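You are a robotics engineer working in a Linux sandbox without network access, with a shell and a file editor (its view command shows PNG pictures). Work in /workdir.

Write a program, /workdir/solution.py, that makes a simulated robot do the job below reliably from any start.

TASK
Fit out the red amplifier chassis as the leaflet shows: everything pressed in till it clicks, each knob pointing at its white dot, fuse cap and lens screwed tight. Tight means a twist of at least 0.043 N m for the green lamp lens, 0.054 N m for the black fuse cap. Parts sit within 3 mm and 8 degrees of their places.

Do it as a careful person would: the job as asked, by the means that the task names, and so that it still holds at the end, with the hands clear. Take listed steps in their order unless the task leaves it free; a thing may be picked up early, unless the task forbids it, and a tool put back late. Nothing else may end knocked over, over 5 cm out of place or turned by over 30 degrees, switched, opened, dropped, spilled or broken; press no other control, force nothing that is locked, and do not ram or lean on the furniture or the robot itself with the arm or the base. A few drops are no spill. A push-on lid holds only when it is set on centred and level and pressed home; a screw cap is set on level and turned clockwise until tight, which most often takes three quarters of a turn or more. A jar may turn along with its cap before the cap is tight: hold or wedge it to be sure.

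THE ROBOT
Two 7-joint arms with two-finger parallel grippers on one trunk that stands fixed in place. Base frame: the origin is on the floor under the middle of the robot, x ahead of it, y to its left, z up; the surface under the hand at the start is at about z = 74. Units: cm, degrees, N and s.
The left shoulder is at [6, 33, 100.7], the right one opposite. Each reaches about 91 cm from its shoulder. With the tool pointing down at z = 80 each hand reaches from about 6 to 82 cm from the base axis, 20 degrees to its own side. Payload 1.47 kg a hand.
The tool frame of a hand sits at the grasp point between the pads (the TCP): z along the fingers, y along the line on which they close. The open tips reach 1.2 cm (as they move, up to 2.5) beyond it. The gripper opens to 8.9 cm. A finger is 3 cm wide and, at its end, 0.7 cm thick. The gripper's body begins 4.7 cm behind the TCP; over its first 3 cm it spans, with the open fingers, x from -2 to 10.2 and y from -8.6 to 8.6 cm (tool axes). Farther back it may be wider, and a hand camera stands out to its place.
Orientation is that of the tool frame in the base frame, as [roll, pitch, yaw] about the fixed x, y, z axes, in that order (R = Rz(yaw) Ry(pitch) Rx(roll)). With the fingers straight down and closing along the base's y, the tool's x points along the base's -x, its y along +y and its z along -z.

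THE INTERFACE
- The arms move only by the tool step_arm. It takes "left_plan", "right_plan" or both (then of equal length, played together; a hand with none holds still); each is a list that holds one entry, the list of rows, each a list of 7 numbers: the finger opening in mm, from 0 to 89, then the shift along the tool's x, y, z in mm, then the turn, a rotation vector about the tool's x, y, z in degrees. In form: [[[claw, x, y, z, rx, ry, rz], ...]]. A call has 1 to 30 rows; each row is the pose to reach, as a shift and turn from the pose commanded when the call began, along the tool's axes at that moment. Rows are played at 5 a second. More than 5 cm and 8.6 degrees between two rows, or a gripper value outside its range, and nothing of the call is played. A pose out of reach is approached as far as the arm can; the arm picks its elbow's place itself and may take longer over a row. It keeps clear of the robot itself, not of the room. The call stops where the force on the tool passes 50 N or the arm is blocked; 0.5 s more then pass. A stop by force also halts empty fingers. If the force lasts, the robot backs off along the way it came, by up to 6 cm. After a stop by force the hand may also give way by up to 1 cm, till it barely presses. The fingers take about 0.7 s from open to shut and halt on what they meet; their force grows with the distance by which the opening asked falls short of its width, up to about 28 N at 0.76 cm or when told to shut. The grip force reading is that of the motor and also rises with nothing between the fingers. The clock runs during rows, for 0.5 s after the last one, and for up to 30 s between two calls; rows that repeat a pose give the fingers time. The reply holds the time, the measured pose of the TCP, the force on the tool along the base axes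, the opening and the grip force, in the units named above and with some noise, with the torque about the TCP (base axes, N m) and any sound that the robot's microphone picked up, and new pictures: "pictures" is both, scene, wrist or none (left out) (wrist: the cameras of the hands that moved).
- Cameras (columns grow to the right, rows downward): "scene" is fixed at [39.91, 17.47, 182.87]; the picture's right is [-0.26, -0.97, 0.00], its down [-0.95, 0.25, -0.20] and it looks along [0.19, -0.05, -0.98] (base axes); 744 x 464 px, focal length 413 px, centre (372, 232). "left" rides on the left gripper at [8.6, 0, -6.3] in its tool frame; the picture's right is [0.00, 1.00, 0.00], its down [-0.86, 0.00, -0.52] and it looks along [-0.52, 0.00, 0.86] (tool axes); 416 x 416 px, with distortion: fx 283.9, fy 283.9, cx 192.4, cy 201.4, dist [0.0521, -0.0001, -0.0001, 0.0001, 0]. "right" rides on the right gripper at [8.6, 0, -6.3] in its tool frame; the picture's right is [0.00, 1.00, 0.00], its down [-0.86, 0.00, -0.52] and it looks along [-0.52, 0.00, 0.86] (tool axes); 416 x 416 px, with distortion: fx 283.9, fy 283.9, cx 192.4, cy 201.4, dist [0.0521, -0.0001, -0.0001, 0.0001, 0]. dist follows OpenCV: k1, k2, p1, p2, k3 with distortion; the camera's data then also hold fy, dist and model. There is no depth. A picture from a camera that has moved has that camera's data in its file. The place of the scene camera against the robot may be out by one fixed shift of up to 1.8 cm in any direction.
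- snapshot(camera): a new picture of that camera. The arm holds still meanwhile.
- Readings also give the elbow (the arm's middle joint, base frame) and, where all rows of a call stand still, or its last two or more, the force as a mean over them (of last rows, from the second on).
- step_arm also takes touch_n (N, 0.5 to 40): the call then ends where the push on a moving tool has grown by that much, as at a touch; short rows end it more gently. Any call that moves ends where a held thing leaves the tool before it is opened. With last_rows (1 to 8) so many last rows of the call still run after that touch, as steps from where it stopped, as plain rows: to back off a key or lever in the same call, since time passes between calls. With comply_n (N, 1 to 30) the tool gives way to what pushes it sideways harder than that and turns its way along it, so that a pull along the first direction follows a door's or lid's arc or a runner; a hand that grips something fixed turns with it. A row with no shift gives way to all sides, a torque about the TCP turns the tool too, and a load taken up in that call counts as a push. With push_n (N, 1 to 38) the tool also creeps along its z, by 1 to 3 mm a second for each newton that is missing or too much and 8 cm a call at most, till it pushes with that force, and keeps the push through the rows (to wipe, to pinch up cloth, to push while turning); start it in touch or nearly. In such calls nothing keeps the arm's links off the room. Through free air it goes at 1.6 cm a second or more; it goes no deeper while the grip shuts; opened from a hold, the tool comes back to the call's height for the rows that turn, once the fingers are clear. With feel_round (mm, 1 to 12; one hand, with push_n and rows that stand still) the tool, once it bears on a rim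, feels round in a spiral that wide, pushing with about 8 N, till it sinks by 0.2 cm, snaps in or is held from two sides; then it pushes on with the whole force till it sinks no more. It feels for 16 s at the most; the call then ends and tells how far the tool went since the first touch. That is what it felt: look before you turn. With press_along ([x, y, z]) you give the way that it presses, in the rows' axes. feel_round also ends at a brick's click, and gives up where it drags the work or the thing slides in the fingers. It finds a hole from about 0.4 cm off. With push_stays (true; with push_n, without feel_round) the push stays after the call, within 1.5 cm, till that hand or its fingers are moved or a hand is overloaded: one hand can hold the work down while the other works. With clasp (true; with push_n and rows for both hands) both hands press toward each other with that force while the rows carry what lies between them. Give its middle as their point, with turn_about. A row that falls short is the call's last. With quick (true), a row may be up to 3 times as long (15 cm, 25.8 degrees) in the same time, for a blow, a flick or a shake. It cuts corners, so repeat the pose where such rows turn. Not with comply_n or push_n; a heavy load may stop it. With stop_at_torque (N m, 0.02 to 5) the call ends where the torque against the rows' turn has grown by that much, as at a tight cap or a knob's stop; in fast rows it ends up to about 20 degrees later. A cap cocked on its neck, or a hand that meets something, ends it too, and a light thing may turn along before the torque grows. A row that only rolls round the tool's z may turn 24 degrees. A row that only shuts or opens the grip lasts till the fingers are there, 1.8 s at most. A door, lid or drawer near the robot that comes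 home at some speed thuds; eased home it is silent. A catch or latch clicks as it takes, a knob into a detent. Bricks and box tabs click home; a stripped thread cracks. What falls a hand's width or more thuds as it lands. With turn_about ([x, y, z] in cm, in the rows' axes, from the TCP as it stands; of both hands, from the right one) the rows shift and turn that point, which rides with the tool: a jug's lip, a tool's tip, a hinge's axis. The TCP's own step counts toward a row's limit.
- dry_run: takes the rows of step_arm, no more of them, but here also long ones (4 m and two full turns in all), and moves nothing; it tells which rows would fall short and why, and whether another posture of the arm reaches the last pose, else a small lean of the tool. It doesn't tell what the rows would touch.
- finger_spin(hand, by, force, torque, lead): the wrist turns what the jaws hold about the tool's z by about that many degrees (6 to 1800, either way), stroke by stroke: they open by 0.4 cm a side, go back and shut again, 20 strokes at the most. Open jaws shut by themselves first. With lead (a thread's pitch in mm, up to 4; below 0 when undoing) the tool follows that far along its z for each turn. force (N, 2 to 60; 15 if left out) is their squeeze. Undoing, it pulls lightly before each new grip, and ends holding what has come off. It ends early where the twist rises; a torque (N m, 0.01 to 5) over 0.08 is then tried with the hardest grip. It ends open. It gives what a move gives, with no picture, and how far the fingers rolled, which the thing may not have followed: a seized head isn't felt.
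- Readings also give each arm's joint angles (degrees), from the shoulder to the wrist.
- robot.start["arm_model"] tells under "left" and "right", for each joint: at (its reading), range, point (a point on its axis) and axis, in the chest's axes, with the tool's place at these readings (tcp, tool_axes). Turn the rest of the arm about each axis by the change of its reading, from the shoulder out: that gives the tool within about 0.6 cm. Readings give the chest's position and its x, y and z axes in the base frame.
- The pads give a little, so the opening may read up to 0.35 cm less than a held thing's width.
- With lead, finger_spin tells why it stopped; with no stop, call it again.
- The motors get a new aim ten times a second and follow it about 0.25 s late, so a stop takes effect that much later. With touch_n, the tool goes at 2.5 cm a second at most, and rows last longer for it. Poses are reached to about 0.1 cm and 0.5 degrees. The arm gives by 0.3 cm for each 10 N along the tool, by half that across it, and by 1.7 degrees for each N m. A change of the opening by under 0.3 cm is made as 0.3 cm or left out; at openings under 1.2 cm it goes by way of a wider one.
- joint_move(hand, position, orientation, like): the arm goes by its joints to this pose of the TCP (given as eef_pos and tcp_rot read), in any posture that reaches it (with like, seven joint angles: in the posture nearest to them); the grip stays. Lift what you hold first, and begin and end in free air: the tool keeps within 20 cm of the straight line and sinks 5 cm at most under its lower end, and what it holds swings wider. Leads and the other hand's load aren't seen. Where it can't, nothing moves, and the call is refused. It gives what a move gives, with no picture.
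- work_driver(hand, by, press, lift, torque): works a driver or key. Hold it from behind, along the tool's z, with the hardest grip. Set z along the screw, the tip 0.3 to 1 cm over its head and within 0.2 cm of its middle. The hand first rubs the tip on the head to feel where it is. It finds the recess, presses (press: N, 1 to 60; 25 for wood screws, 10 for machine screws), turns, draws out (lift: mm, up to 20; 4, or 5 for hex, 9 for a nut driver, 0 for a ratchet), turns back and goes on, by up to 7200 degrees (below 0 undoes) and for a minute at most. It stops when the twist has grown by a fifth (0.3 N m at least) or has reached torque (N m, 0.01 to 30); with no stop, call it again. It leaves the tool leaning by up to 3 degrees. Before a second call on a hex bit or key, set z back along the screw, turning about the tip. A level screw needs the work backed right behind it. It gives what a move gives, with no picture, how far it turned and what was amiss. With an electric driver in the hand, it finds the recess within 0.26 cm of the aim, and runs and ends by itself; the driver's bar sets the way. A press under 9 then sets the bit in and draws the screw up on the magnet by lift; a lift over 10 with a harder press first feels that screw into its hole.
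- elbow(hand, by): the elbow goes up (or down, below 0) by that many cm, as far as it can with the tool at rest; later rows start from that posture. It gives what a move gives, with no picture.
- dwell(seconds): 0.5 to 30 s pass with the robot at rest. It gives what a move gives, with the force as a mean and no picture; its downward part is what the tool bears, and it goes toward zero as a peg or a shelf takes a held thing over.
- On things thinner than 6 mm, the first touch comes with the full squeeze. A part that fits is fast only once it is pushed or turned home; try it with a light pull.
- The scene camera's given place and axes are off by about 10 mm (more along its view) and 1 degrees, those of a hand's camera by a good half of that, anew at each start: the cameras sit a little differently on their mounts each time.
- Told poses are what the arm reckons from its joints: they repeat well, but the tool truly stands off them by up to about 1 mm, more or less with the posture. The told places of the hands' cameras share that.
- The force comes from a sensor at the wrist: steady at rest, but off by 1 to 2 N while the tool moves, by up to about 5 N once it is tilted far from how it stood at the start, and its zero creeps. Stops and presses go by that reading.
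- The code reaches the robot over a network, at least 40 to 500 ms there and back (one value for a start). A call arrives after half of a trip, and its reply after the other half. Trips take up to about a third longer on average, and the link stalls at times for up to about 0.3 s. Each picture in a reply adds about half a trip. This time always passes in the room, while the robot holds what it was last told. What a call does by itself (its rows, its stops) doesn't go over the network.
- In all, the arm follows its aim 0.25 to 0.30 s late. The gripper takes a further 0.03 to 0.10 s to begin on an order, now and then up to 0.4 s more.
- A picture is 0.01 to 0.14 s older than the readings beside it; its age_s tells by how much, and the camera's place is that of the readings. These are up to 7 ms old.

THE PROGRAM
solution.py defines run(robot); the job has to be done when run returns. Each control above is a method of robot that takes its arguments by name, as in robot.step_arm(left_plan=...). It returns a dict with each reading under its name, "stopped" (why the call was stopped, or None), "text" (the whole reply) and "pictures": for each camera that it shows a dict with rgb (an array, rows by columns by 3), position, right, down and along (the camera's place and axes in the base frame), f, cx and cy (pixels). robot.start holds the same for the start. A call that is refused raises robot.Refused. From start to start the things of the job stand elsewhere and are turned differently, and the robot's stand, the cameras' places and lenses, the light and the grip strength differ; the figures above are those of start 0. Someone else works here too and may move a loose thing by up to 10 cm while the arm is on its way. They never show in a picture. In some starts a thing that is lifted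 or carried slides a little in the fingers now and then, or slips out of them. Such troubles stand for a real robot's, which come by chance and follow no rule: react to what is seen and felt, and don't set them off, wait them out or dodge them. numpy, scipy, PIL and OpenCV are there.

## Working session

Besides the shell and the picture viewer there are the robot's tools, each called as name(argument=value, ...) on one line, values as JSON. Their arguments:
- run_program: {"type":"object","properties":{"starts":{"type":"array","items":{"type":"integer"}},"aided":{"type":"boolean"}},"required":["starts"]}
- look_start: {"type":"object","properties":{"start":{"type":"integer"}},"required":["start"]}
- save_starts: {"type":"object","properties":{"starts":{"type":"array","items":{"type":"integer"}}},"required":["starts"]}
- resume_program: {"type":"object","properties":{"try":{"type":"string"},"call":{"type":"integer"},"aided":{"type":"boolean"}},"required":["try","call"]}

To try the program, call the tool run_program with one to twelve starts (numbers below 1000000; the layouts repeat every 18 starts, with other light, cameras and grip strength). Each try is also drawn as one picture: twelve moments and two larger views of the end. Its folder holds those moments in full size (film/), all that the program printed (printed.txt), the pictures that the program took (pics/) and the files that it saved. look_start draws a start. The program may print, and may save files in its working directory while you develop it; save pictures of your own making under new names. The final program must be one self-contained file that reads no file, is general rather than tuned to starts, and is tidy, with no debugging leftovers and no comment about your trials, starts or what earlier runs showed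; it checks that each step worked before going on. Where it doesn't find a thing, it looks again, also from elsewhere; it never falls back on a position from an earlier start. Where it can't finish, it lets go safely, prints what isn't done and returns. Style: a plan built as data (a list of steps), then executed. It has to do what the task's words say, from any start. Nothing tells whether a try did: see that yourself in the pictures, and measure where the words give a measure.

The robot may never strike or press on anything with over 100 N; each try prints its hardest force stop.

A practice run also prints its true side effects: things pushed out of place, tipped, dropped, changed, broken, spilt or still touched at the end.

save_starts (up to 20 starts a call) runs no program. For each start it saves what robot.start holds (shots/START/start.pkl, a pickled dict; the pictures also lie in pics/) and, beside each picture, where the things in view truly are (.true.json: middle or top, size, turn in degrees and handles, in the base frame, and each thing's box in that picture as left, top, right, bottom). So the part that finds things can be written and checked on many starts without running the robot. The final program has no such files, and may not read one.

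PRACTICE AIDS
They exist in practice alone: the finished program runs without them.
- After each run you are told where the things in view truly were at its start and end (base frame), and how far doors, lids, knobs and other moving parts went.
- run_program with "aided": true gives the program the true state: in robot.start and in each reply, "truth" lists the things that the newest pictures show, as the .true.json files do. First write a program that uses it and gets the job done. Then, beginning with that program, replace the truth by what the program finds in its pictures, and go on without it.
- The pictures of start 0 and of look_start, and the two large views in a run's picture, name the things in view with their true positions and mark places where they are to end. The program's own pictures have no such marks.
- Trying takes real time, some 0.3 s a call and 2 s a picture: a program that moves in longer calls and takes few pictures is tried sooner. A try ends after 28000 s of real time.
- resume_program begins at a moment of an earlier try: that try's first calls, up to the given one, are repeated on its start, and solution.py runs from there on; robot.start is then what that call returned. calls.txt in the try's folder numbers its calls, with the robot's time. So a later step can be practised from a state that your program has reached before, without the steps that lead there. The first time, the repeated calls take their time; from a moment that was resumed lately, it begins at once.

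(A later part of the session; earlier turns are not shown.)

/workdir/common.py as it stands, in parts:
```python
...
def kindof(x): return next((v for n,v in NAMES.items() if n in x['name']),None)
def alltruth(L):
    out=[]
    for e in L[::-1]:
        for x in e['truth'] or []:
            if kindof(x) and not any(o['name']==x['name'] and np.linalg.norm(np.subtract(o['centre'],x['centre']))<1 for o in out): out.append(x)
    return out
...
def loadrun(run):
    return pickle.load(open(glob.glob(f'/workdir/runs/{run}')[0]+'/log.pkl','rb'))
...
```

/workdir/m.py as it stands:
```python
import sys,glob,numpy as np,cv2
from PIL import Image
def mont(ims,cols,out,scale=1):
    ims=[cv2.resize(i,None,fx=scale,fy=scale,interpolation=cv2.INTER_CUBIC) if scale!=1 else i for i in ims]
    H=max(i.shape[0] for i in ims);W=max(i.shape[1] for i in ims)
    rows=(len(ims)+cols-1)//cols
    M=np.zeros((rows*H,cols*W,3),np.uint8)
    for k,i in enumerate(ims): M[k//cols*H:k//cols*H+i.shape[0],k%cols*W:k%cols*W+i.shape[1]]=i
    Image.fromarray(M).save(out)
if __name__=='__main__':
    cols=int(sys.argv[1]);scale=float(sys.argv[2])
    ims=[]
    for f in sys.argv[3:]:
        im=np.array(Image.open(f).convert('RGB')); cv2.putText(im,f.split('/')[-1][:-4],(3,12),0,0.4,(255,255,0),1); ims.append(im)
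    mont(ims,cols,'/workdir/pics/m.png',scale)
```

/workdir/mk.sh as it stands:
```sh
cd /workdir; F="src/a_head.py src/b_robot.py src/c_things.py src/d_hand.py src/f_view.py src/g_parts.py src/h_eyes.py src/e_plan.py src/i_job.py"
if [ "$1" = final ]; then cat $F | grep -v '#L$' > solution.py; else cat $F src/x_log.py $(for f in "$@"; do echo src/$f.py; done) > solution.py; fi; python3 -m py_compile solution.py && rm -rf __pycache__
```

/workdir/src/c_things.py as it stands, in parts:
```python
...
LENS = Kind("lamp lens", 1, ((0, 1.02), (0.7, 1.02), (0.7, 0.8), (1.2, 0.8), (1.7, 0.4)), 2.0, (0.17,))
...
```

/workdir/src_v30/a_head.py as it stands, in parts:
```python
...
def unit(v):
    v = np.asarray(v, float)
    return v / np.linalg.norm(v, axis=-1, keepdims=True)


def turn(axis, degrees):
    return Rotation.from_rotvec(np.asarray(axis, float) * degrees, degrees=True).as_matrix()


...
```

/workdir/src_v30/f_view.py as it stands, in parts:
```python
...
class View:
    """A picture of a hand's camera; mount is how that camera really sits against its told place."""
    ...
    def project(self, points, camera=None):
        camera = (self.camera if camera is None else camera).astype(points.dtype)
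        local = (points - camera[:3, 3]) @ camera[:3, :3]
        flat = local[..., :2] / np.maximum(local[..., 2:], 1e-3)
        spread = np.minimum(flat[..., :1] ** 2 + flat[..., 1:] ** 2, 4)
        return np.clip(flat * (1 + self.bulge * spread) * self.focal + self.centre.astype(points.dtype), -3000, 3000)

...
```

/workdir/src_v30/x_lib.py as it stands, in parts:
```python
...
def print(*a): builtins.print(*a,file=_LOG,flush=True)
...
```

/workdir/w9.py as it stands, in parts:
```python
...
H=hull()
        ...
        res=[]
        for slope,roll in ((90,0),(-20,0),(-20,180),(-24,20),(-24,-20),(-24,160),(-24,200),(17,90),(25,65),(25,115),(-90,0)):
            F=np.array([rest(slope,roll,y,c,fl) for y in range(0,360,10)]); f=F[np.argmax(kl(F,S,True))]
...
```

```bash
cd /workdir && cat common.py && sh mk.sh && sed -e 's/for slope,roll in ((90,0),(-20,0),(-20,180),(-24,20),(-24,-20),(-24,160),(-24,200),(17,90),(25,65),(25,115),(-90,0)):/for slope,roll in ((90,0),(-20,0),(-20,180),(17,90),(-90,0)):/' w9.py > w10.py && python3 w9.py && echo && python3 w10.py; grep -h "slipped" -A3 runs/0[23]*/log.txt | cut -c1-200 | head -60
```

```text
import os,sys,pickle,json,time,glob
for f in ('a_head','b_robot','c_things','f_view','g_parts'):
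    if os.path.exists(f'/workdir/src/{f}.py'): exec(compile(open(f'/workdir/src/{f}.py').read(),f'/workdir/src/{f}.py','exec'))
from m import mont
log=lambda *a:None; off=lambda p:0
from PIL import Image
np.set_printoptions(precision=2,suppress=True,linewidth=170)
STARTS=(18,19,20,21,23,24,25,26,27,34)
def save(im,n='m'): Image.fromarray(np.clip(im,0,255).astype(np.uint8)).save(f'/workdir/pics/{n}.png')
NAMES={'capacitor':CAPACITOR,'rectifier':RECTIFIER,'output':OUTPUT,'preamp':PREAMP,'shielding':CAN,'cartridge':FUSE,'lens':LENS,'fuse cap':CAP,'knob':KNOB}
def kindof(x): return next((v for n,v in NAMES.items() if n in x['name']),None)
def alltruth(L):
    out=[]
    for e in L[::-1]:
        for x in e['truth'] or []:
            if kindof(x) and not any(o['name']==x['name'] and np.linalg.norm(np.subtract(o['centre'],x['centre']))<1 for o in out): out.append(x)
    return out
def load(s):
    L=pickle.load(open(f'runs/018_start{s}/log.pkl','rb')); M,C,B=pickle.load(open('cal.pkl','rb'))[s]
    if s==20: M=pose((0.25,0.2,0.1),turn((0.26,0.6,0),1)); C=pose((84.6,14.7,74),turn(Z,100)); B[2,3]=74
    W=World(B,C); sv=[e for e in L if e['tag']=='survey']
    return L,W,[Scan(e['pic'],M,W,e['pose'],hand_spheres(e['gap'])) for e in sv],alltruth(L)
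def loadrun(run):
    return pickle.load(open(glob.glob(f'/workdir/runs/{run}')[0]+'/log.pkl','rb'))
def scanof(e,on=False):
    W=World(*e['world'][:2]); W.parts=[Part(KINDS[k],f,ft) for k,f,ft in e['world'][2]]
    return Scan(dict(e['pic'],rgb=cv2.imdecode(e['png'],1)),e['mount'],W,e['pose'],np.r_[hand_spheres(e['gap']),e['load']],on),W
72 3 110 74.8 [(0.72, -24, 200), (0.69, -20, 180), (0.61, -24, 160), (0.6, -20, 0)] up [0.35] [-0.1   0.16  0.19] old 0.18
72 2 114 74.9 [(0.65, -20, 0), (0.57, -24, 200), (0.54, -24, -20), (0.53, -24, 20)] up [0.34] [-0.1   0.08  0.03] old 0.24
72 3 73 75.4 [(0.67, 17, 90), (0.51, 25, 65), (0.48, 90, 0), (0.48, -20, 180)] up [0.48] [-0.14  0.12  0.04] old 0.25
72 4 73 75.4 [(0.67, 17, 90), (0.59, 25, 115), (0.52, 25, 65), (0.47, -90, 0)] up [0.35] [0.02 0.1  0.04] old 0.26
72 2 0 75.0 [(0.4, 90, 0), (0.33, -90, 0), (0.32, 17, 90), (0.28, 25, 115)] up [0.4] [-0.04  0.13  0.03] old 0.77
77 4 0 75.0 [(0.57, 90, 0), (0.49, 17, 90), (0.44, -90, 0), (0.43, -24, 160)] up [0.57] [-0.09  0.07  0.06] old 0.69
77 5 180 75.0 [(0.54, -90, 0), (0.4, 25, 65), (0.39, -24, 20), (0.38, -24, 160)] up [0.29] [-0.06  0.02  0.06] old 0.27
77 4 65 75.4 [(0.7, 25, 65), (0.5, -24, 20), (0.48, 17, 90), (0.47, -24, -20)] up [0.38] [-0.01  0.19  0.12] old 0.3
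77 2 0 75.0 [(0.67, 90, 0), (0.52, -90, 0), (0.5, -20, 180), (0.49, -20, 0)] up [0.67] [-0.12  0.01  0.06] old 0.75
86 2 0 75.0 [(0.58, 90, 0), (0.44, -20, 0), (0.43, 25, 115), (0.41, -24, -20)] up [0.58] [-0.08 -0.06 -0.03] old 0.8
86 4 110 74.8 [(0.71, -24, -20), (0.64, -20, 0), (0.59, -20, 180), (0.54, -24, 200)] up [0.31] [-0.12  0.04  0.13] old 0.19
86 4 0 75.0 [(0.63, 90, 0), (0.43, -24, 160), (0.41, -20, 180), (0.4, -90, 0)] up [0.63] [-0.08 -0.04 -0.03] old 0.75
86 2 114 74.9 [(0.65, -20, 180), (0.62, -24, 200), (0.57, -24, -20), (0.52, -24, 160)] up [0.3] [ 0.03  0.17 -0.03] old 0.24
75 2 0 75.0 [(0.49, 90, 0), (0.44, -90, 0), (0.42, 25, 115), (0.4, 17, 90)] up [0.49] [ 0.12 -0.13  0.09] old 0.82
75 4 0 75.0 [(0.59, 90, 0), (0.46, 17, 90), (0.42, 25, 65), (0.42, -90, 0)] up [0.59] [ 0.1  -0.02  0.09] old 0.8
75 4 110 74.8 [(0.68, -24, 200), (0.67, -20, 180), (0.57, -24, 160), (0.56, -20, 0)] up [0.33] [0.15 0.01 0.25] old 0.19
75 2 0 75.0 [(0.56, 90, 0), (0.49, -90, 0), (0.46, -24, 160), (0.43, -20, 180)] up [0.56] [0.01 0.03 0.09] old 0.6

72 3 110 74.8 [(0.69, -20, 180), (0.6, -20, 0), (0.43, 17, 90), (0.35, 90, 0)] up [0.35] [-0.09  0.12  0.13] old 0.18
72 2 114 74.9 [(0.65, -20, 0), (0.47, -20, 180), (0.36, 17, 90), (0.34, 90, 0)] up [0.34] [-0.1   0.08  0.03] old 0.24
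72 3 73 75.4 [(0.67, 17, 90), (0.48, 90, 0), (0.48, -20, 180), (0.42, -90, 0)] up [0.48] [-0.14  0.12  0.04] old 0.25
72 4 73 75.4 [(0.67, 17, 90), (0.47, -90, 0), (0.36, -20, 0), (0.35, 90, 0)] up [0.35] [0.02 0.1  0.04] old 0.26
72 2 0 75.0 [(0.4, 90, 0), (0.33, -90, 0), (0.32, 17, 90), (0.23, -20, 180)] up [0.4] [-0.04  0.13  0.03] old 0.77
77 4 0 75.0 [(0.57, 90, 0), (0.49, 17, 90), (0.44, -90, 0), (0.37, -20, 180)] up [0.57] [-0.09  0.07  0.06] old 0.69
77 5 180 75.0 [(0.54, -90, 0), (0.37, -20, 180), (0.33, 17, 90), (0.31, -20, 0)] up [0.29] [-0.06  0.02  0.06] old 0.27
77 4 65 75.4 [(0.48, 17, 90), (0.44, -90, 0), (0.43, -20, 180), (0.38, 90, 0)] up [0.38] [-0.11  0.02  0.07] old 0.3
77 2 0 75.0 [(0.67, 90, 0), (0.52, -90, 0), (0.5, -20, 180), (0.49, -20, 0)] up [0.67] [-0.12  0.01  0.06] old 0.75
86 2 0 75.0 [(0.58, 90, 0), (0.44, -20, 0), (0.4, -20, 180), (0.39, -90, 0)] up [0.58] [-0.08 -0.06 -0.03] old 0.8
86 4 110 74.8 [(0.64, -20, 0), (0.59, -20, 180), (0.44, 17, 90), (0.33, -90, 0)] up [0.31] [-0.12  0.02  0.07] old 0.19
86 4 0 75.0 [(0.63, 90, 0), (0.41, -20, 180), (0.4, -90, 0), (0.38, 17, 90)] up [0.63] [-0.08 -0.04 -0.03] old 0.75
86 2 114 74.9 [(0.65, -20, 180), (0.48, -20, 0), (0.44, -90, 0), (0.35, 17, 90)] up [0.3] [ 0.03  0.17 -0.03] old 0.24
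75 2 0 75.0 [(0.49, 90, 0), (0.44, -90, 0), (0.4, 17, 90), (0.36, -20, 0)] up [0.49] [ 0.12 -0.13  0.09] old 0.82
75 4 0 75.0 [(0.59, 90, 0), (0.46, 17, 90), (0.42, -90, 0), (0.4, -20, 180)] up [0.59] [ 0.1  -0.02  0.09] old 0.8
75 4 110 74.8 [(0.67, -20, 180), (0.56, -20, 0), (0.44, 17, 90), (0.34, -90, 0)] up [0.33] [0.16 0.01 0.19] old 0.19
75 2 0 75.0 [(0.56, 90, 0), (0.49, -90, 0), (0.43, -20, 180), (0.42, -20, 0)] up [0.56] [0.01 0.03 0.09] old 0.6
TROUBLE the knob slipped from the fingers
  then t 4787.3 [59.34, 47.5, 78.46] F [-0.1, -1.0, 0.8] T [0.14, 0.02, -0.01] gap 0.19 0.1 the force on the tool changed by as much as was as
      #399
--
TROUBLE the knob slipped from the fingers
  then t 2833.7 [54.9, 16.76, 82.76] F [-0.7, -0.3, -0.2] T [0.09, -0.1, 0.01] gap 0.2 0.1 the held thing left the tool; the commanded pose i
    heard  thud
      #164
--
TROUBLE the preamp valve slipped from the fingers
  then t 609.6 [44.43, -9.16, 82.1] F [-0.5, -0.1, -0.8] T [-0.03, -0.11, 0.12] gap 1.96 0.0 
      #69
  held #70 err [0.03 0.08 0.01] tilt 90
```

```bash
cd /workdir && ls runs | tr '\n' ' '; echo; grep -l "thud\|slipped\|left the tool" runs/*/log.txt runs/*/printed.txt 2>/dev/null; grep -c "RESULT" runs/0[12]*/log.txt runs/030*/log.txt | grep -v ":0" | tr '\n' ' '; grep -h -B6 -A3 "slipped" runs/0*/log.txt | cut -c1-220 | head -90
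```

```text
002_start8 003_start1 004_start8 005_start10 006_start0 007_start0 008_start0 009_start0 010_start0 011_start14 012_start14 013_start14 014_start14 015_start14 016_start13 017_start18 017_start19 017_start20 017_start21 017_start22 017_start23 017_start24 017_start25 017_start26 017_start27 017_start28 017_start34 018_start18 018_start19 018_start20 018_start21 018_start23 018_start24 018_start25 018_start26 018_start27 018_start34 019_start18 020_start18 021_start18 021_start24 022_start24 023_start24 024_start25 025_start10 025_start4 025_start7 026_start11 026_start12 026_start13 026_start14 026_start15 026_start16 026_start17 026_start2 027_start14 028_start36 028_start37 028_start38 028_start40 028_start43 028_start48 028_start50 028_start52 029_start36 030_start54 030_start55 030_start56 030_start61 030_start68 030_start70 031_start72 031_start75 031_start77 031_start86 032_start56 
runs/025_start7/log.txt
runs/026_start13/log.txt
runs/026_start15/log.txt
runs/027_start14/log.txt
runs/028_start37/log.txt
runs/028_start40/log.txt
runs/030_start54/log.txt
runs/025_start7/printed.txt
runs/014_start14/log.txt:6 runs/020_start18/log.txt:19 runs/021_start18/log.txt:7 runs/021_start24/log.txt:20 runs/025_start10/log.txt:18 runs/025_start4/log.txt:9 runs/025_start7/log.txt:13 runs/026_start11/log.txt:18 runs/026_start12/log.txt:18 runs/026_start13/log.txt:18 runs/026_start14/log.txt:5 runs/026_start15/log.txt:18 runs/026_start17/log.txt:18 runs/028_start36/log.txt:18 runs/028_start37/log.txt:12 runs/028_start40/log.txt:17 runs/028_start43/log.txt:7 runs/028_start48/log.txt:18 runs/028_start52/log.txt:18 runs/030_start54/log.txt:18 runs/030_start55/log.txt:18 runs/030_start61/log.txt:18 runs/030_start68/log.txt:18 runs/030_start70/log.txt:18   confirm 1.03 [ 0.02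 -0.02] 0.6 #396 err [-0.16 -0.07  0.08]
== knob [60.41 45.9  75.08] s 0 -> bench [58.89 47.42 74.08] 
  last look 0.95 [0.06 0.63]
  confirm 0.99 [ 0.02 -0.  ] 0.6 #397 err [-0.14 -0.07  0.08]
  grip short 0.06 t 4767.7 [60.79, 46.02, 77.8] F [0.1, -1.0, 0.1] T [0.16, 0.01, -0.03] gap 1.19 25.4 
  held #398 err [-0.13 -0.08  0.03] tilt 0
TROUBLE the knob slipped from the fingers
  then t 4787.3 [59.34, 47.5, 78.46] F [-0.1, -1.0, 0.8] T [0.14, 0.02, -0.01] gap 0.19 0.1 the force on the tool changed by as much as was as
      #399
--
  chassis (array([0.03, 0.01]), np.float64(0.01)) err [-0.01 -0.02] -0.0
  confirm 1.09 [-0.02 -0.02] 0.0 #162 err [0.13 0.01 0.03]
== knob [55.35 16.76 75.03] s 0 -> seat [71.49 20.78 80.13] 
  last look 1.03 [0.04 0.  ]
  confirm 1.05 [ 0.   -0.02] 0.6 #163 err [ 0.13 -0.    0.03]
  grip short 0.08 t 2830.9 [54.99, 16.75, 77.81] F [-0.1, -0.4, 1.0] T [0.09, -0.04, 0.02] gap 1.2 24.7 
TROUBLE the knob slipped from the fingers
  then t 2833.7 [54.9, 16.76, 82.76] F [-0.7, -0.3, -0.2] T [0.09, -0.1, 0.01] gap 0.2 0.1 the held thing left the tool; the commanded pose i
    heard  thud
      #164
--
  grip short t 565.0 [44.72, 44.12, 77.44] F [-0.4, -0.3, 0.1] T [0.02, 0.0, 0.1] gap 1.96 25.6 
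  held #65 err [ 0.06 -0.01 -0.11] tilt 90
  touch [ 0.    0.03 -0.06] t 581.0 [44.38, -9.23, 77.46] F [-1.3, -0.1, 0.4] T [-0.05, -0.1, 0.11] gap 1.96 25.8 the force on the tool changed by as much as was as
  confirm 1.24 [-0.04  0.1 ] 0.4 #67 err [ 0.06  0.07 -0.02]
== preamp valve [44.96 -9.83 74.98] l 45 -> seat [76.8  27.52 79.93] 
  grip short t 607.1 [44.38, -9.2, 77.08] F [-0.8, -0.3, -0.4] T [-0.02, -0.1, 0.14] gap 1.96 26.4 
TROUBLE the preamp valve slipped from the fingers
  then t 609.6 [44.43, -9.16, 82.1] F [-0.5, -0.1, -0.8] T [-0.03, -0.11, 0.12] gap 1.96 0.0 
      #69
  held #70 err [0.03 0.08 0.01] tilt 90
```

```bash
cd /workdir && for r in 025_start7 026_start13 026_start15 027_start14 028_start37 028_start40 030_start54; do echo "#### $r"; grep -B4 -A4 "thud\|slipped\|left the tool" runs/$r/log.txt | cut -c1-200 | head -34; done
```

```text
#### 025_start7
      #52
  held #53 err [ 0.07  0.07 -0.23] tilt 7
  touch [ 0.04 -0.02  0.69] t 571.5 [57.34, 2.16, 82.47] F [0.5, -0.3, 0.4] T [0.03, 0.03, 0.01] gap 3.75 25.7 the force on the tool changed by as much as was as
  feel [-0.25  0.61  0.5 ] t 589.0 [57.06, 2.9, 82.28] F [-1.8, -0.1, 8.5] T [-0.17, 0.22, -0.04] gap 3.75 26.3 
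    heard  thud
   found 16 weakest [('preamp valve', 0.92, '#68 err [-0.13 -0.06  0.08]'), ('knob', 0.91, '#68 err [-3.89 -9.51  0.08]')]
   found 16 weakest [('preamp valve', 0.9, '#82 err [-0.13 -0.06  0.08]'), ('knob', 0.88, '#82 err [-3.89 -9.49  0.08]')]
   can ends -0.42
   can ends 0.74
--
  last look 0.95 [0.06 0.63]
  confirm 0.99 [ 0.02 -0.  ] 0.6 #397 err [-0.14 -0.07  0.08]
  grip short 0.06 t 4767.7 [60.79, 46.02, 77.8] F [0.1, -1.0, 0.1] T [0.16, 0.01, -0.03] gap 1.19 25.4 
  held #398 err [-0.13 -0.08  0.03] tilt 0
TROUBLE the knob slipped from the fingers
  then t 4787.3 [59.34, 47.5, 78.46] F [-0.1, -1.0, 0.8] T [0.14, 0.02, -0.01] gap 0.19 0.1 the force on the tool changed by as much as was as
      #399
#### 026_start13
  last look 0.58 [0. 0.]
  confirm 1.03 [0. 0.] 0.0 #104 err [ 0.02 -0.09  0.09]
  grip short 0.06 t 1184.5 [52.52, 1.88, 78.54] F [0.3, 0.5, 0.2] T [-0.08, 0.06, 0.02] gap 0.65 27.3 
TROUBLE the arm was stopped on its way
  then t 1189.7 [66.96, 6.29, 88.79] F [0.9, 0.4, -0.2] T [-0.08, 0.14, 0.03] gap 0.0 20.5 the held thing left the tool; the commanded pose i
      #105
   found 8 weakest [('lamp lens', 1.0, '#120 err '), ('fuse', 0.83, '#120 err [ 0.1  -0.09  0.11]')]
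  chassis (array([0.03, 0.  ]), np.float64(0.01)) err [-0.12 -0.08] 0.3
  confirm 0.86 [0.   0.04] 0.0 #123 err [ 0.1  -0.05  0.11]
#### 026_start15
  last look 1.0 [0.06 0.63]
  confirm 1.03 [ 0.   -0.02] 0.0 #155 err [-0.06 -0.06  0.08]
  grip short 0.04 t 2336.3 [50.03, -0.21, 77.81] F [0.2, 0.5, 0.3] T [-0.05, 0.03, 0.02] gap 1.2 25.0 
TROUBLE the arm was stopped on its way
  then t 2340.8 [55.26, 4.14, 84.6] F [-1.7, -7.3, 0.1] T [0.86, -0.2, 0.05] gap 0.2 0.1 the held thing left the tool; the commanded pose i
      #156
   found 4 weakest [('knob', 1.03, '#171 err [-0.16 -0.03  0.08]'), ('knob', 0.95, '#171 err [-0.11 -0.03  0.08]')]
  chassis (array([-0.01, -0.04]), np.float64(0.01)) err [-0.16 -0.01] 0.0
  confirm 1.05 [-0.04 -0.02] 0.0 #174 err [-0.07 -0.04  0.08]
#### 027_start14
ok  [-58. -42.  53. 137. 113. -82. -20.] [3.] 8.2 
ok  [-50. -61.  43. 148. 120. -71. -39.] [3.] 2.3 
REF [-60. -74.  67. 145. 121. -89. -33.] [3.] it found no way there; nothing moved
ok  [-45. -37.  53. 144. 117. -73. -29.] [3.] 5.4 
ok  [-40. -42.  65. 137. 107. -75. -44.] [3.] 10.4 stopped (left hand): the held thing left the tool; the commanded pose is now the measured one
ok  [-43. -36.  83. 147. 113. -50. -59.] [3.] 2.1 
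ok  [-30. -51.  76. 138. 104. -64. -39.] [3.] 1.0 
ok  [-12. -59.  62. 153. 102. -42. -26.] [3.] 2.1 
ok  [-11. -70.  86. 149. 123. -32.  -6.] [3.] 2.8 
#### 028_start37
TROUBLE the fuse cap does not run on its thread
  then t 6308.4 [78.89, 39.35, 85.35] F [0.6, -1.6, -1.5] T [0.11, -0.02, -0.03] gap 2.06 28.0 
      #149
TROUBLE the arm was stopped on its way
  then t 6316.4 [77.96, 40.38, 88.51] F [-4.2, -6.4, -10.3] T [0.94, -0.77, 0.13] gap 0.91 0.3 the held thing left the tool; the commanded pose i
      #150
   found 5 weakest [('knob', 1.04, '#165 err [0.08 0.06 0.1 ]'), ('knob', 1.03, '#165 err [0.09 0.11 0.1 ]')]
   found 5 weakest [('knob', 1.05, '#179 err [0.09 0.11 0.1 ]'), ('knob', 1.05, '#179 err [0.06 0.06 0.1 ]')]
  chassis (array([-0.66,  0.39]), np.float64(2.08)) err [ 0.78 -0.27] -1.6
#### 028_start40
  last look 0.87 [0.09 0.  ]
  confirm 0.92 [-0.02  0.  ] 0.0 #126 err 
  grip short 0.04 t 1742.8 [52.74, -11.54, 77.56] F [-0.7, -1.0, 0.6] T [0.18, -0.14, 0.08] gap 2.08 27.9 
TROUBLE the arm was stopped on its way
  then t 1747.5 [60.11, -10.18, 85.36] F [1.8, 0.3, 1.2] T [0.08, 0.2, 0.02] gap 0.95 0.0 the held thing left the tool; the commanded pose i
      #127
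   found 6 weakest [('knob', 1.06, '#141 err [ 3.33 -5.7   0.03]'), ('knob', 1.02, '#141 err [ 0.16 -0.03  0.03]')]
  chassis (array([0.01, 0.02]), np.float64(0.01)) err [-0.01 -0.02] -0.0
  confirm 1.16 [-0.02  0.02] 0.6 #144 err 
--
== knob [55.35 16.76 75.03] s 0 -> seat [71.49 20.78 80.13] 
  last look 1.03 [0.04 0.  ]
  confirm 1.05 [ 0.   -0.02] 0.6 #163 err [ 0.13 -0.    0.03]
  grip short 0.08 t 2830.9 [54.99, 16.75, 77.81] F [-0.1, -0.4, 1.0] T [0.09, -0.04, 0.02] gap 1.2 24.7 
TROUBLE the knob slipped from the fingers
  then t 2833.7 [54.9, 16.76, 82.76] F [-0.7, -0.3, -0.2] T [0.09, -0.1, 0.01] gap 0.2 0.1 the held thing left the tool; the commanded pose i
    heard  thud
      #164
   found 2 weakest [('knob', 1.05, '#178 err [ 3.31 -5.68  0.03]'), ('knob', 1.04, '#178 err [ 0.16 -0.04  0.03]')]
   found 2 weakest [('knob', 1.05, '#190 err [ 0.14 -0.04  0.03]'), ('knob', 1.05, '#190 err [ 3.33 -5.68  0.03]')]
  chassis (array([0.02, 0.02]), np.float64(0.0)) err [-0.01 -0.02] -0.0
#### 030_start54
  touch [ 0.    0.03 -0.06] t 581.0 [44.38, -9.23, 77.46] F [-1.3, -0.1, 0.4] T [-0.05, -0.1, 0.11] gap 1.96 25.8 the force on the tool changed by as much as was as
  confirm 1.24 [-0.04  0.1 ] 0.4 #67 err [ 0.06  0.07 -0.02]
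== preamp valve [44.96 -9.83 74.98] l 45 -> seat [76.8  27.52 79.93] 
  grip short t 607.1 [44.38, -9.2, 77.08] F [-0.8, -0.3, -0.4] T [-0.02, -0.1, 0.14] gap 1.96 26.4 
TROUBLE the preamp valve slipped from the fingers
  then t 609.6 [44.43, -9.16, 82.1] F [-0.5, -0.1, -0.8] T [-0.03, -0.11, 0.12] gap 1.96 0.0 
      #69
  held #70 err [0.03 0.08 0.01] tilt 90
  touch [ 0.01 -0.01  0.  ] t 624.6 [44.41, -6.32, 77.07] F [-0.4, -0.1, 0.1] T [-0.01, -0.04, 0.1] gap 1.96 26.5 the force on the tool changed by as much as was as
```

```bash
cd /workdir && grep -h DROP runs/031*/log.txt | cut -c1-330 | grep -v knob; cat > w11.py <<'E'
from common import *
ims=[]
for run in ('031_start72','031_start75','031_start77','031_start86'):
    L=loadrun(run)
    for x in alltruth(L[-15:]):
        if kindof(x) is not LENS: continue
        c=np.array(x['centre']); print(run,x); n=0
        for i in range(len(L)):
            e=L[i]
            if not any(kindof(y) is LENS and np.linalg.norm(c-y['centre'])<0.2 for y in e['truth']): continue
            im=cv2.imdecode(e['png'],1); v=View(dict(e['pic'],rgb=im),e['mount']); p=v.project(c[None])[0]; d=np.linalg.norm(c-v.camera[:3,3])
            if 30<p[0]<386 and 30<p[1]<235 and d<33 and n<6:
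                n+=1; ims.append(cv2.resize(cv2.getRectSubPix(im,(48,48),tuple(p)),None,fx=4,fy=4,interpolation=cv2.INTER_CUBIC))
mont(ims,6,'/workdir/pics/m.png',1)
E
python3 w11.py
```

```text
DROP lamp lens 4.0 46 True [61.43 26.02 74.88] None 34
DROP fuse cap 2.8 42 True [61.43 32.02 75.23] None 38
DROP lamp lens 4.0 50 True [60.57 46.01 74.94] None 32
DROP fuse cap 3.7 48 True [65.08 32.51 75.29] None 36
DROP fuse cap 3.7 38 True [ 47.8  -14.47  75.26] None 37
DROP lamp lens 4.3 41 True [ 59.92 -10.08  74.82] None 33
DROP fuse cap 2.6 39 True [ 47.93 -14.59  75.17] None 37Traceback (most recent call last):
  File "/workdir/w11.py", line 14, in <module>
    mont(ims,6,'/workdir/pics/m.png',1)
    ~~~~^^^^^^^^^^^^^^^^^^^^^^^^^^^^^^^
  File "/workdir/m.py", line 5, in mont
    H=max(i.shape[0] for i in ims);W=max(i.shape[1] for i in ims)
ValueError: max() iterable argument is empty
```

View /workdir/pics/m.png

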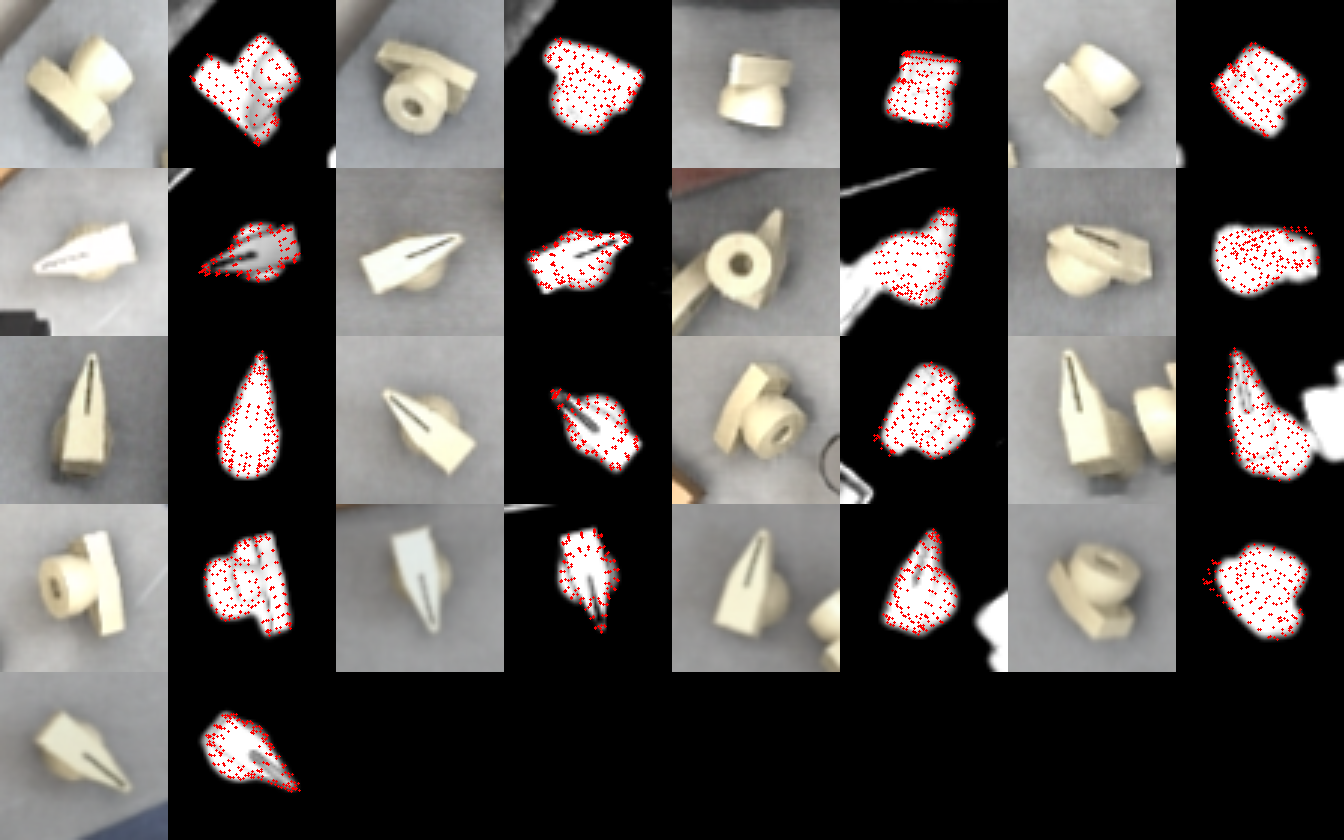

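```bash
cd /workdir && cat > w11.py <<'E'
from common import *
ims=[]
for run,c in (('031_start72',(62.4,25.1,74.9)),('031_start75',(60.6,46,74.9)),('031_start86',(59.9,-10.1,74.9)),('031_start72',(62.5,30,75))):
    L=loadrun(run); c=np.array(c); n=0
    for i in list(range(len(L)))[::-1]:
            e=L[i]
            if i<33: break
            im=cv2.imdecode(e['png'],1); v=View(dict(e['pic'],rgb=im),e['mount']); p=v.project(c[None])[0]; d=np.linalg.norm(c-v.camera[:3,3])
            if 30<p[0]<386 and 30<p[1]<255 and d<36 and n<6:
                n+=1; ims.append(cv2.resize(cv2.getRectSubPix(im,(64,64),tuple(p)),None,fx=3.4,fy=3.4,interpolation=cv2.INTER_CUBIC)); print(run,i,unit(v.camera[:3,3]-c))
    ims+=[ims[-1]*0]*(6-n)
mont(ims,6,'/workdir/pics/m.png',1)
E
python3 w11.py; ls runs/031_start72
```

```text
031_start72 77 [-0.19  0.52  0.84]
031_start72 74 [-0.22  0.1   0.97]
031_start72 73 [-0.5  -0.15  0.85]
031_start72 72 [-0.21 -0.37  0.91]
031_start72 64 [0.01 0.49 0.87]
031_start72 63 [0.01 0.49 0.87]
031_start75 72 [0.05 0.04 1.  ]
031_start75 71 [-0.31  0.04  0.95]
031_start75 70 [-0.29 -0.34  0.9 ]
031_start75 69 [ 0.04 -0.44  0.9 ]
031_start75 59 [ 0.16 -0.26  0.95]
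031_start75 58 [ 0.16 -0.26  0.95]
031_start86 69 [-0.13  0.34  0.93]
031_start86 68 [-0.45  0.19  0.87]
031_start86 67 [-0.45 -0.21  0.87]
031_start86 66 [-0.13 -0.23  0.96]
031_start86 63 [-0.21 -0.22  0.95]
031_start86 62 [-0.21 -0.22  0.95]
031_start72 77 [-0.21  0.39  0.9 ]
031_start72 74 [-0.23 -0.07  0.97]
031_start72 73 [-0.49 -0.3   0.82]
031_start72 64 [0.   0.36 0.93]
031_start72 63 [0.   0.36 0.93]
031_start72 62 [0.   0.36 0.93]
calls.txt
film
film.png
log.pkl
log.txt
pics
printed.txt
solution.py
```

View /workdir/pics/m.png

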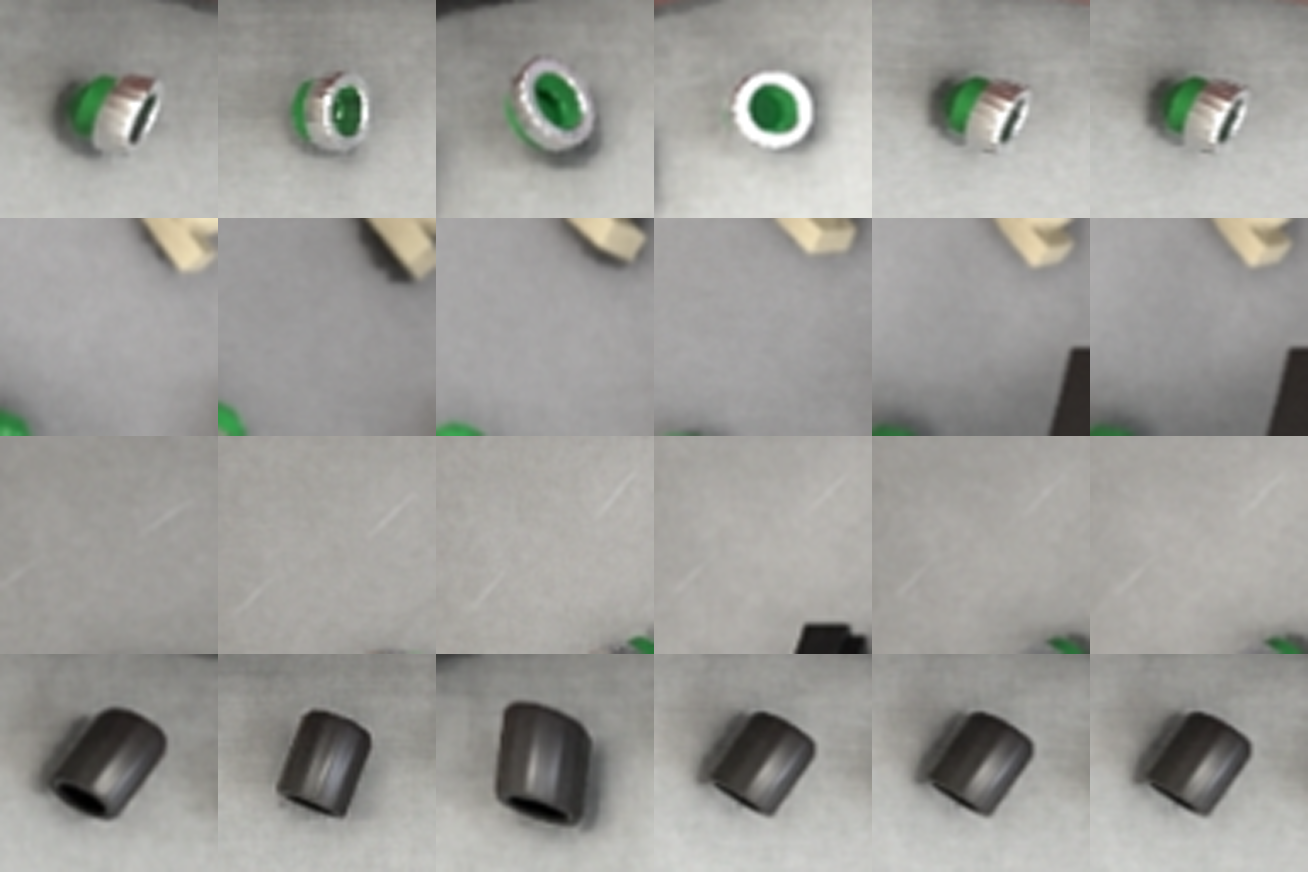

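```bash
cd /workdir && cp -r src src_v32 && cat ed.py && cat > w12.py <<'E'
from w9 import *
for slope,roll in ((-20,0),(-20,180),(17,90),(25,65),(25,115),(-90,0)):
    R=turn(Y,90-slope)@turn(Z,roll); print(slope,roll,round(-(H[:,:3]@R[2]).min(),2),R[2])
E
python3 w12.py; grep -n "\.rest\b" src/[a-i]_*.py
```

```text
def sub(f,a,b):
    f='/workdir/src/'+f+'.py'; s=open(f).read(); assert s.count(a)==1,(f,s.count(a),a); open(f,'w').write(s.replace(a,b))
-20 0 1.24 [-0.94  0.   -0.34]
-20 180 1.24 [ 0.94  0.   -0.34]
17 90 0.86 [-0.    0.96  0.29]
25 65 0.82 [-0.38  0.82  0.42]
25 115 0.82 [0.38 0.82 0.42]
-90 0 2.0 [-0.  0. -1.]
src/c_things.py:80:    height, slope = kind.rest
src/d_hand.py:14:        self.rest = self.joints             # where it waits while the other hand works
src/d_hand.py:135:        far_links, far_tool = self.other.arm.spheres(self.other.rest)
src/e_plan.py:74:    height, slope = kind.rest
src/g_parts.py:205:    lifted = places + (kind.rest or (kind.length,))[0] * Z
src/i_job.py:24:            self.hand.swing(self.hand.rest, *self.eyes.unsurveyed())
src/i_job.py:329:            goals = (planner.free_places(self.part, upright) for upright in (False, True) if upright or kind.rest)
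src/i_job.py:344:        spare.rest, self.hand.rest = spare.joints, self.hand.posture([pose((36, 30, 110), pointing(0))], Solids())
```

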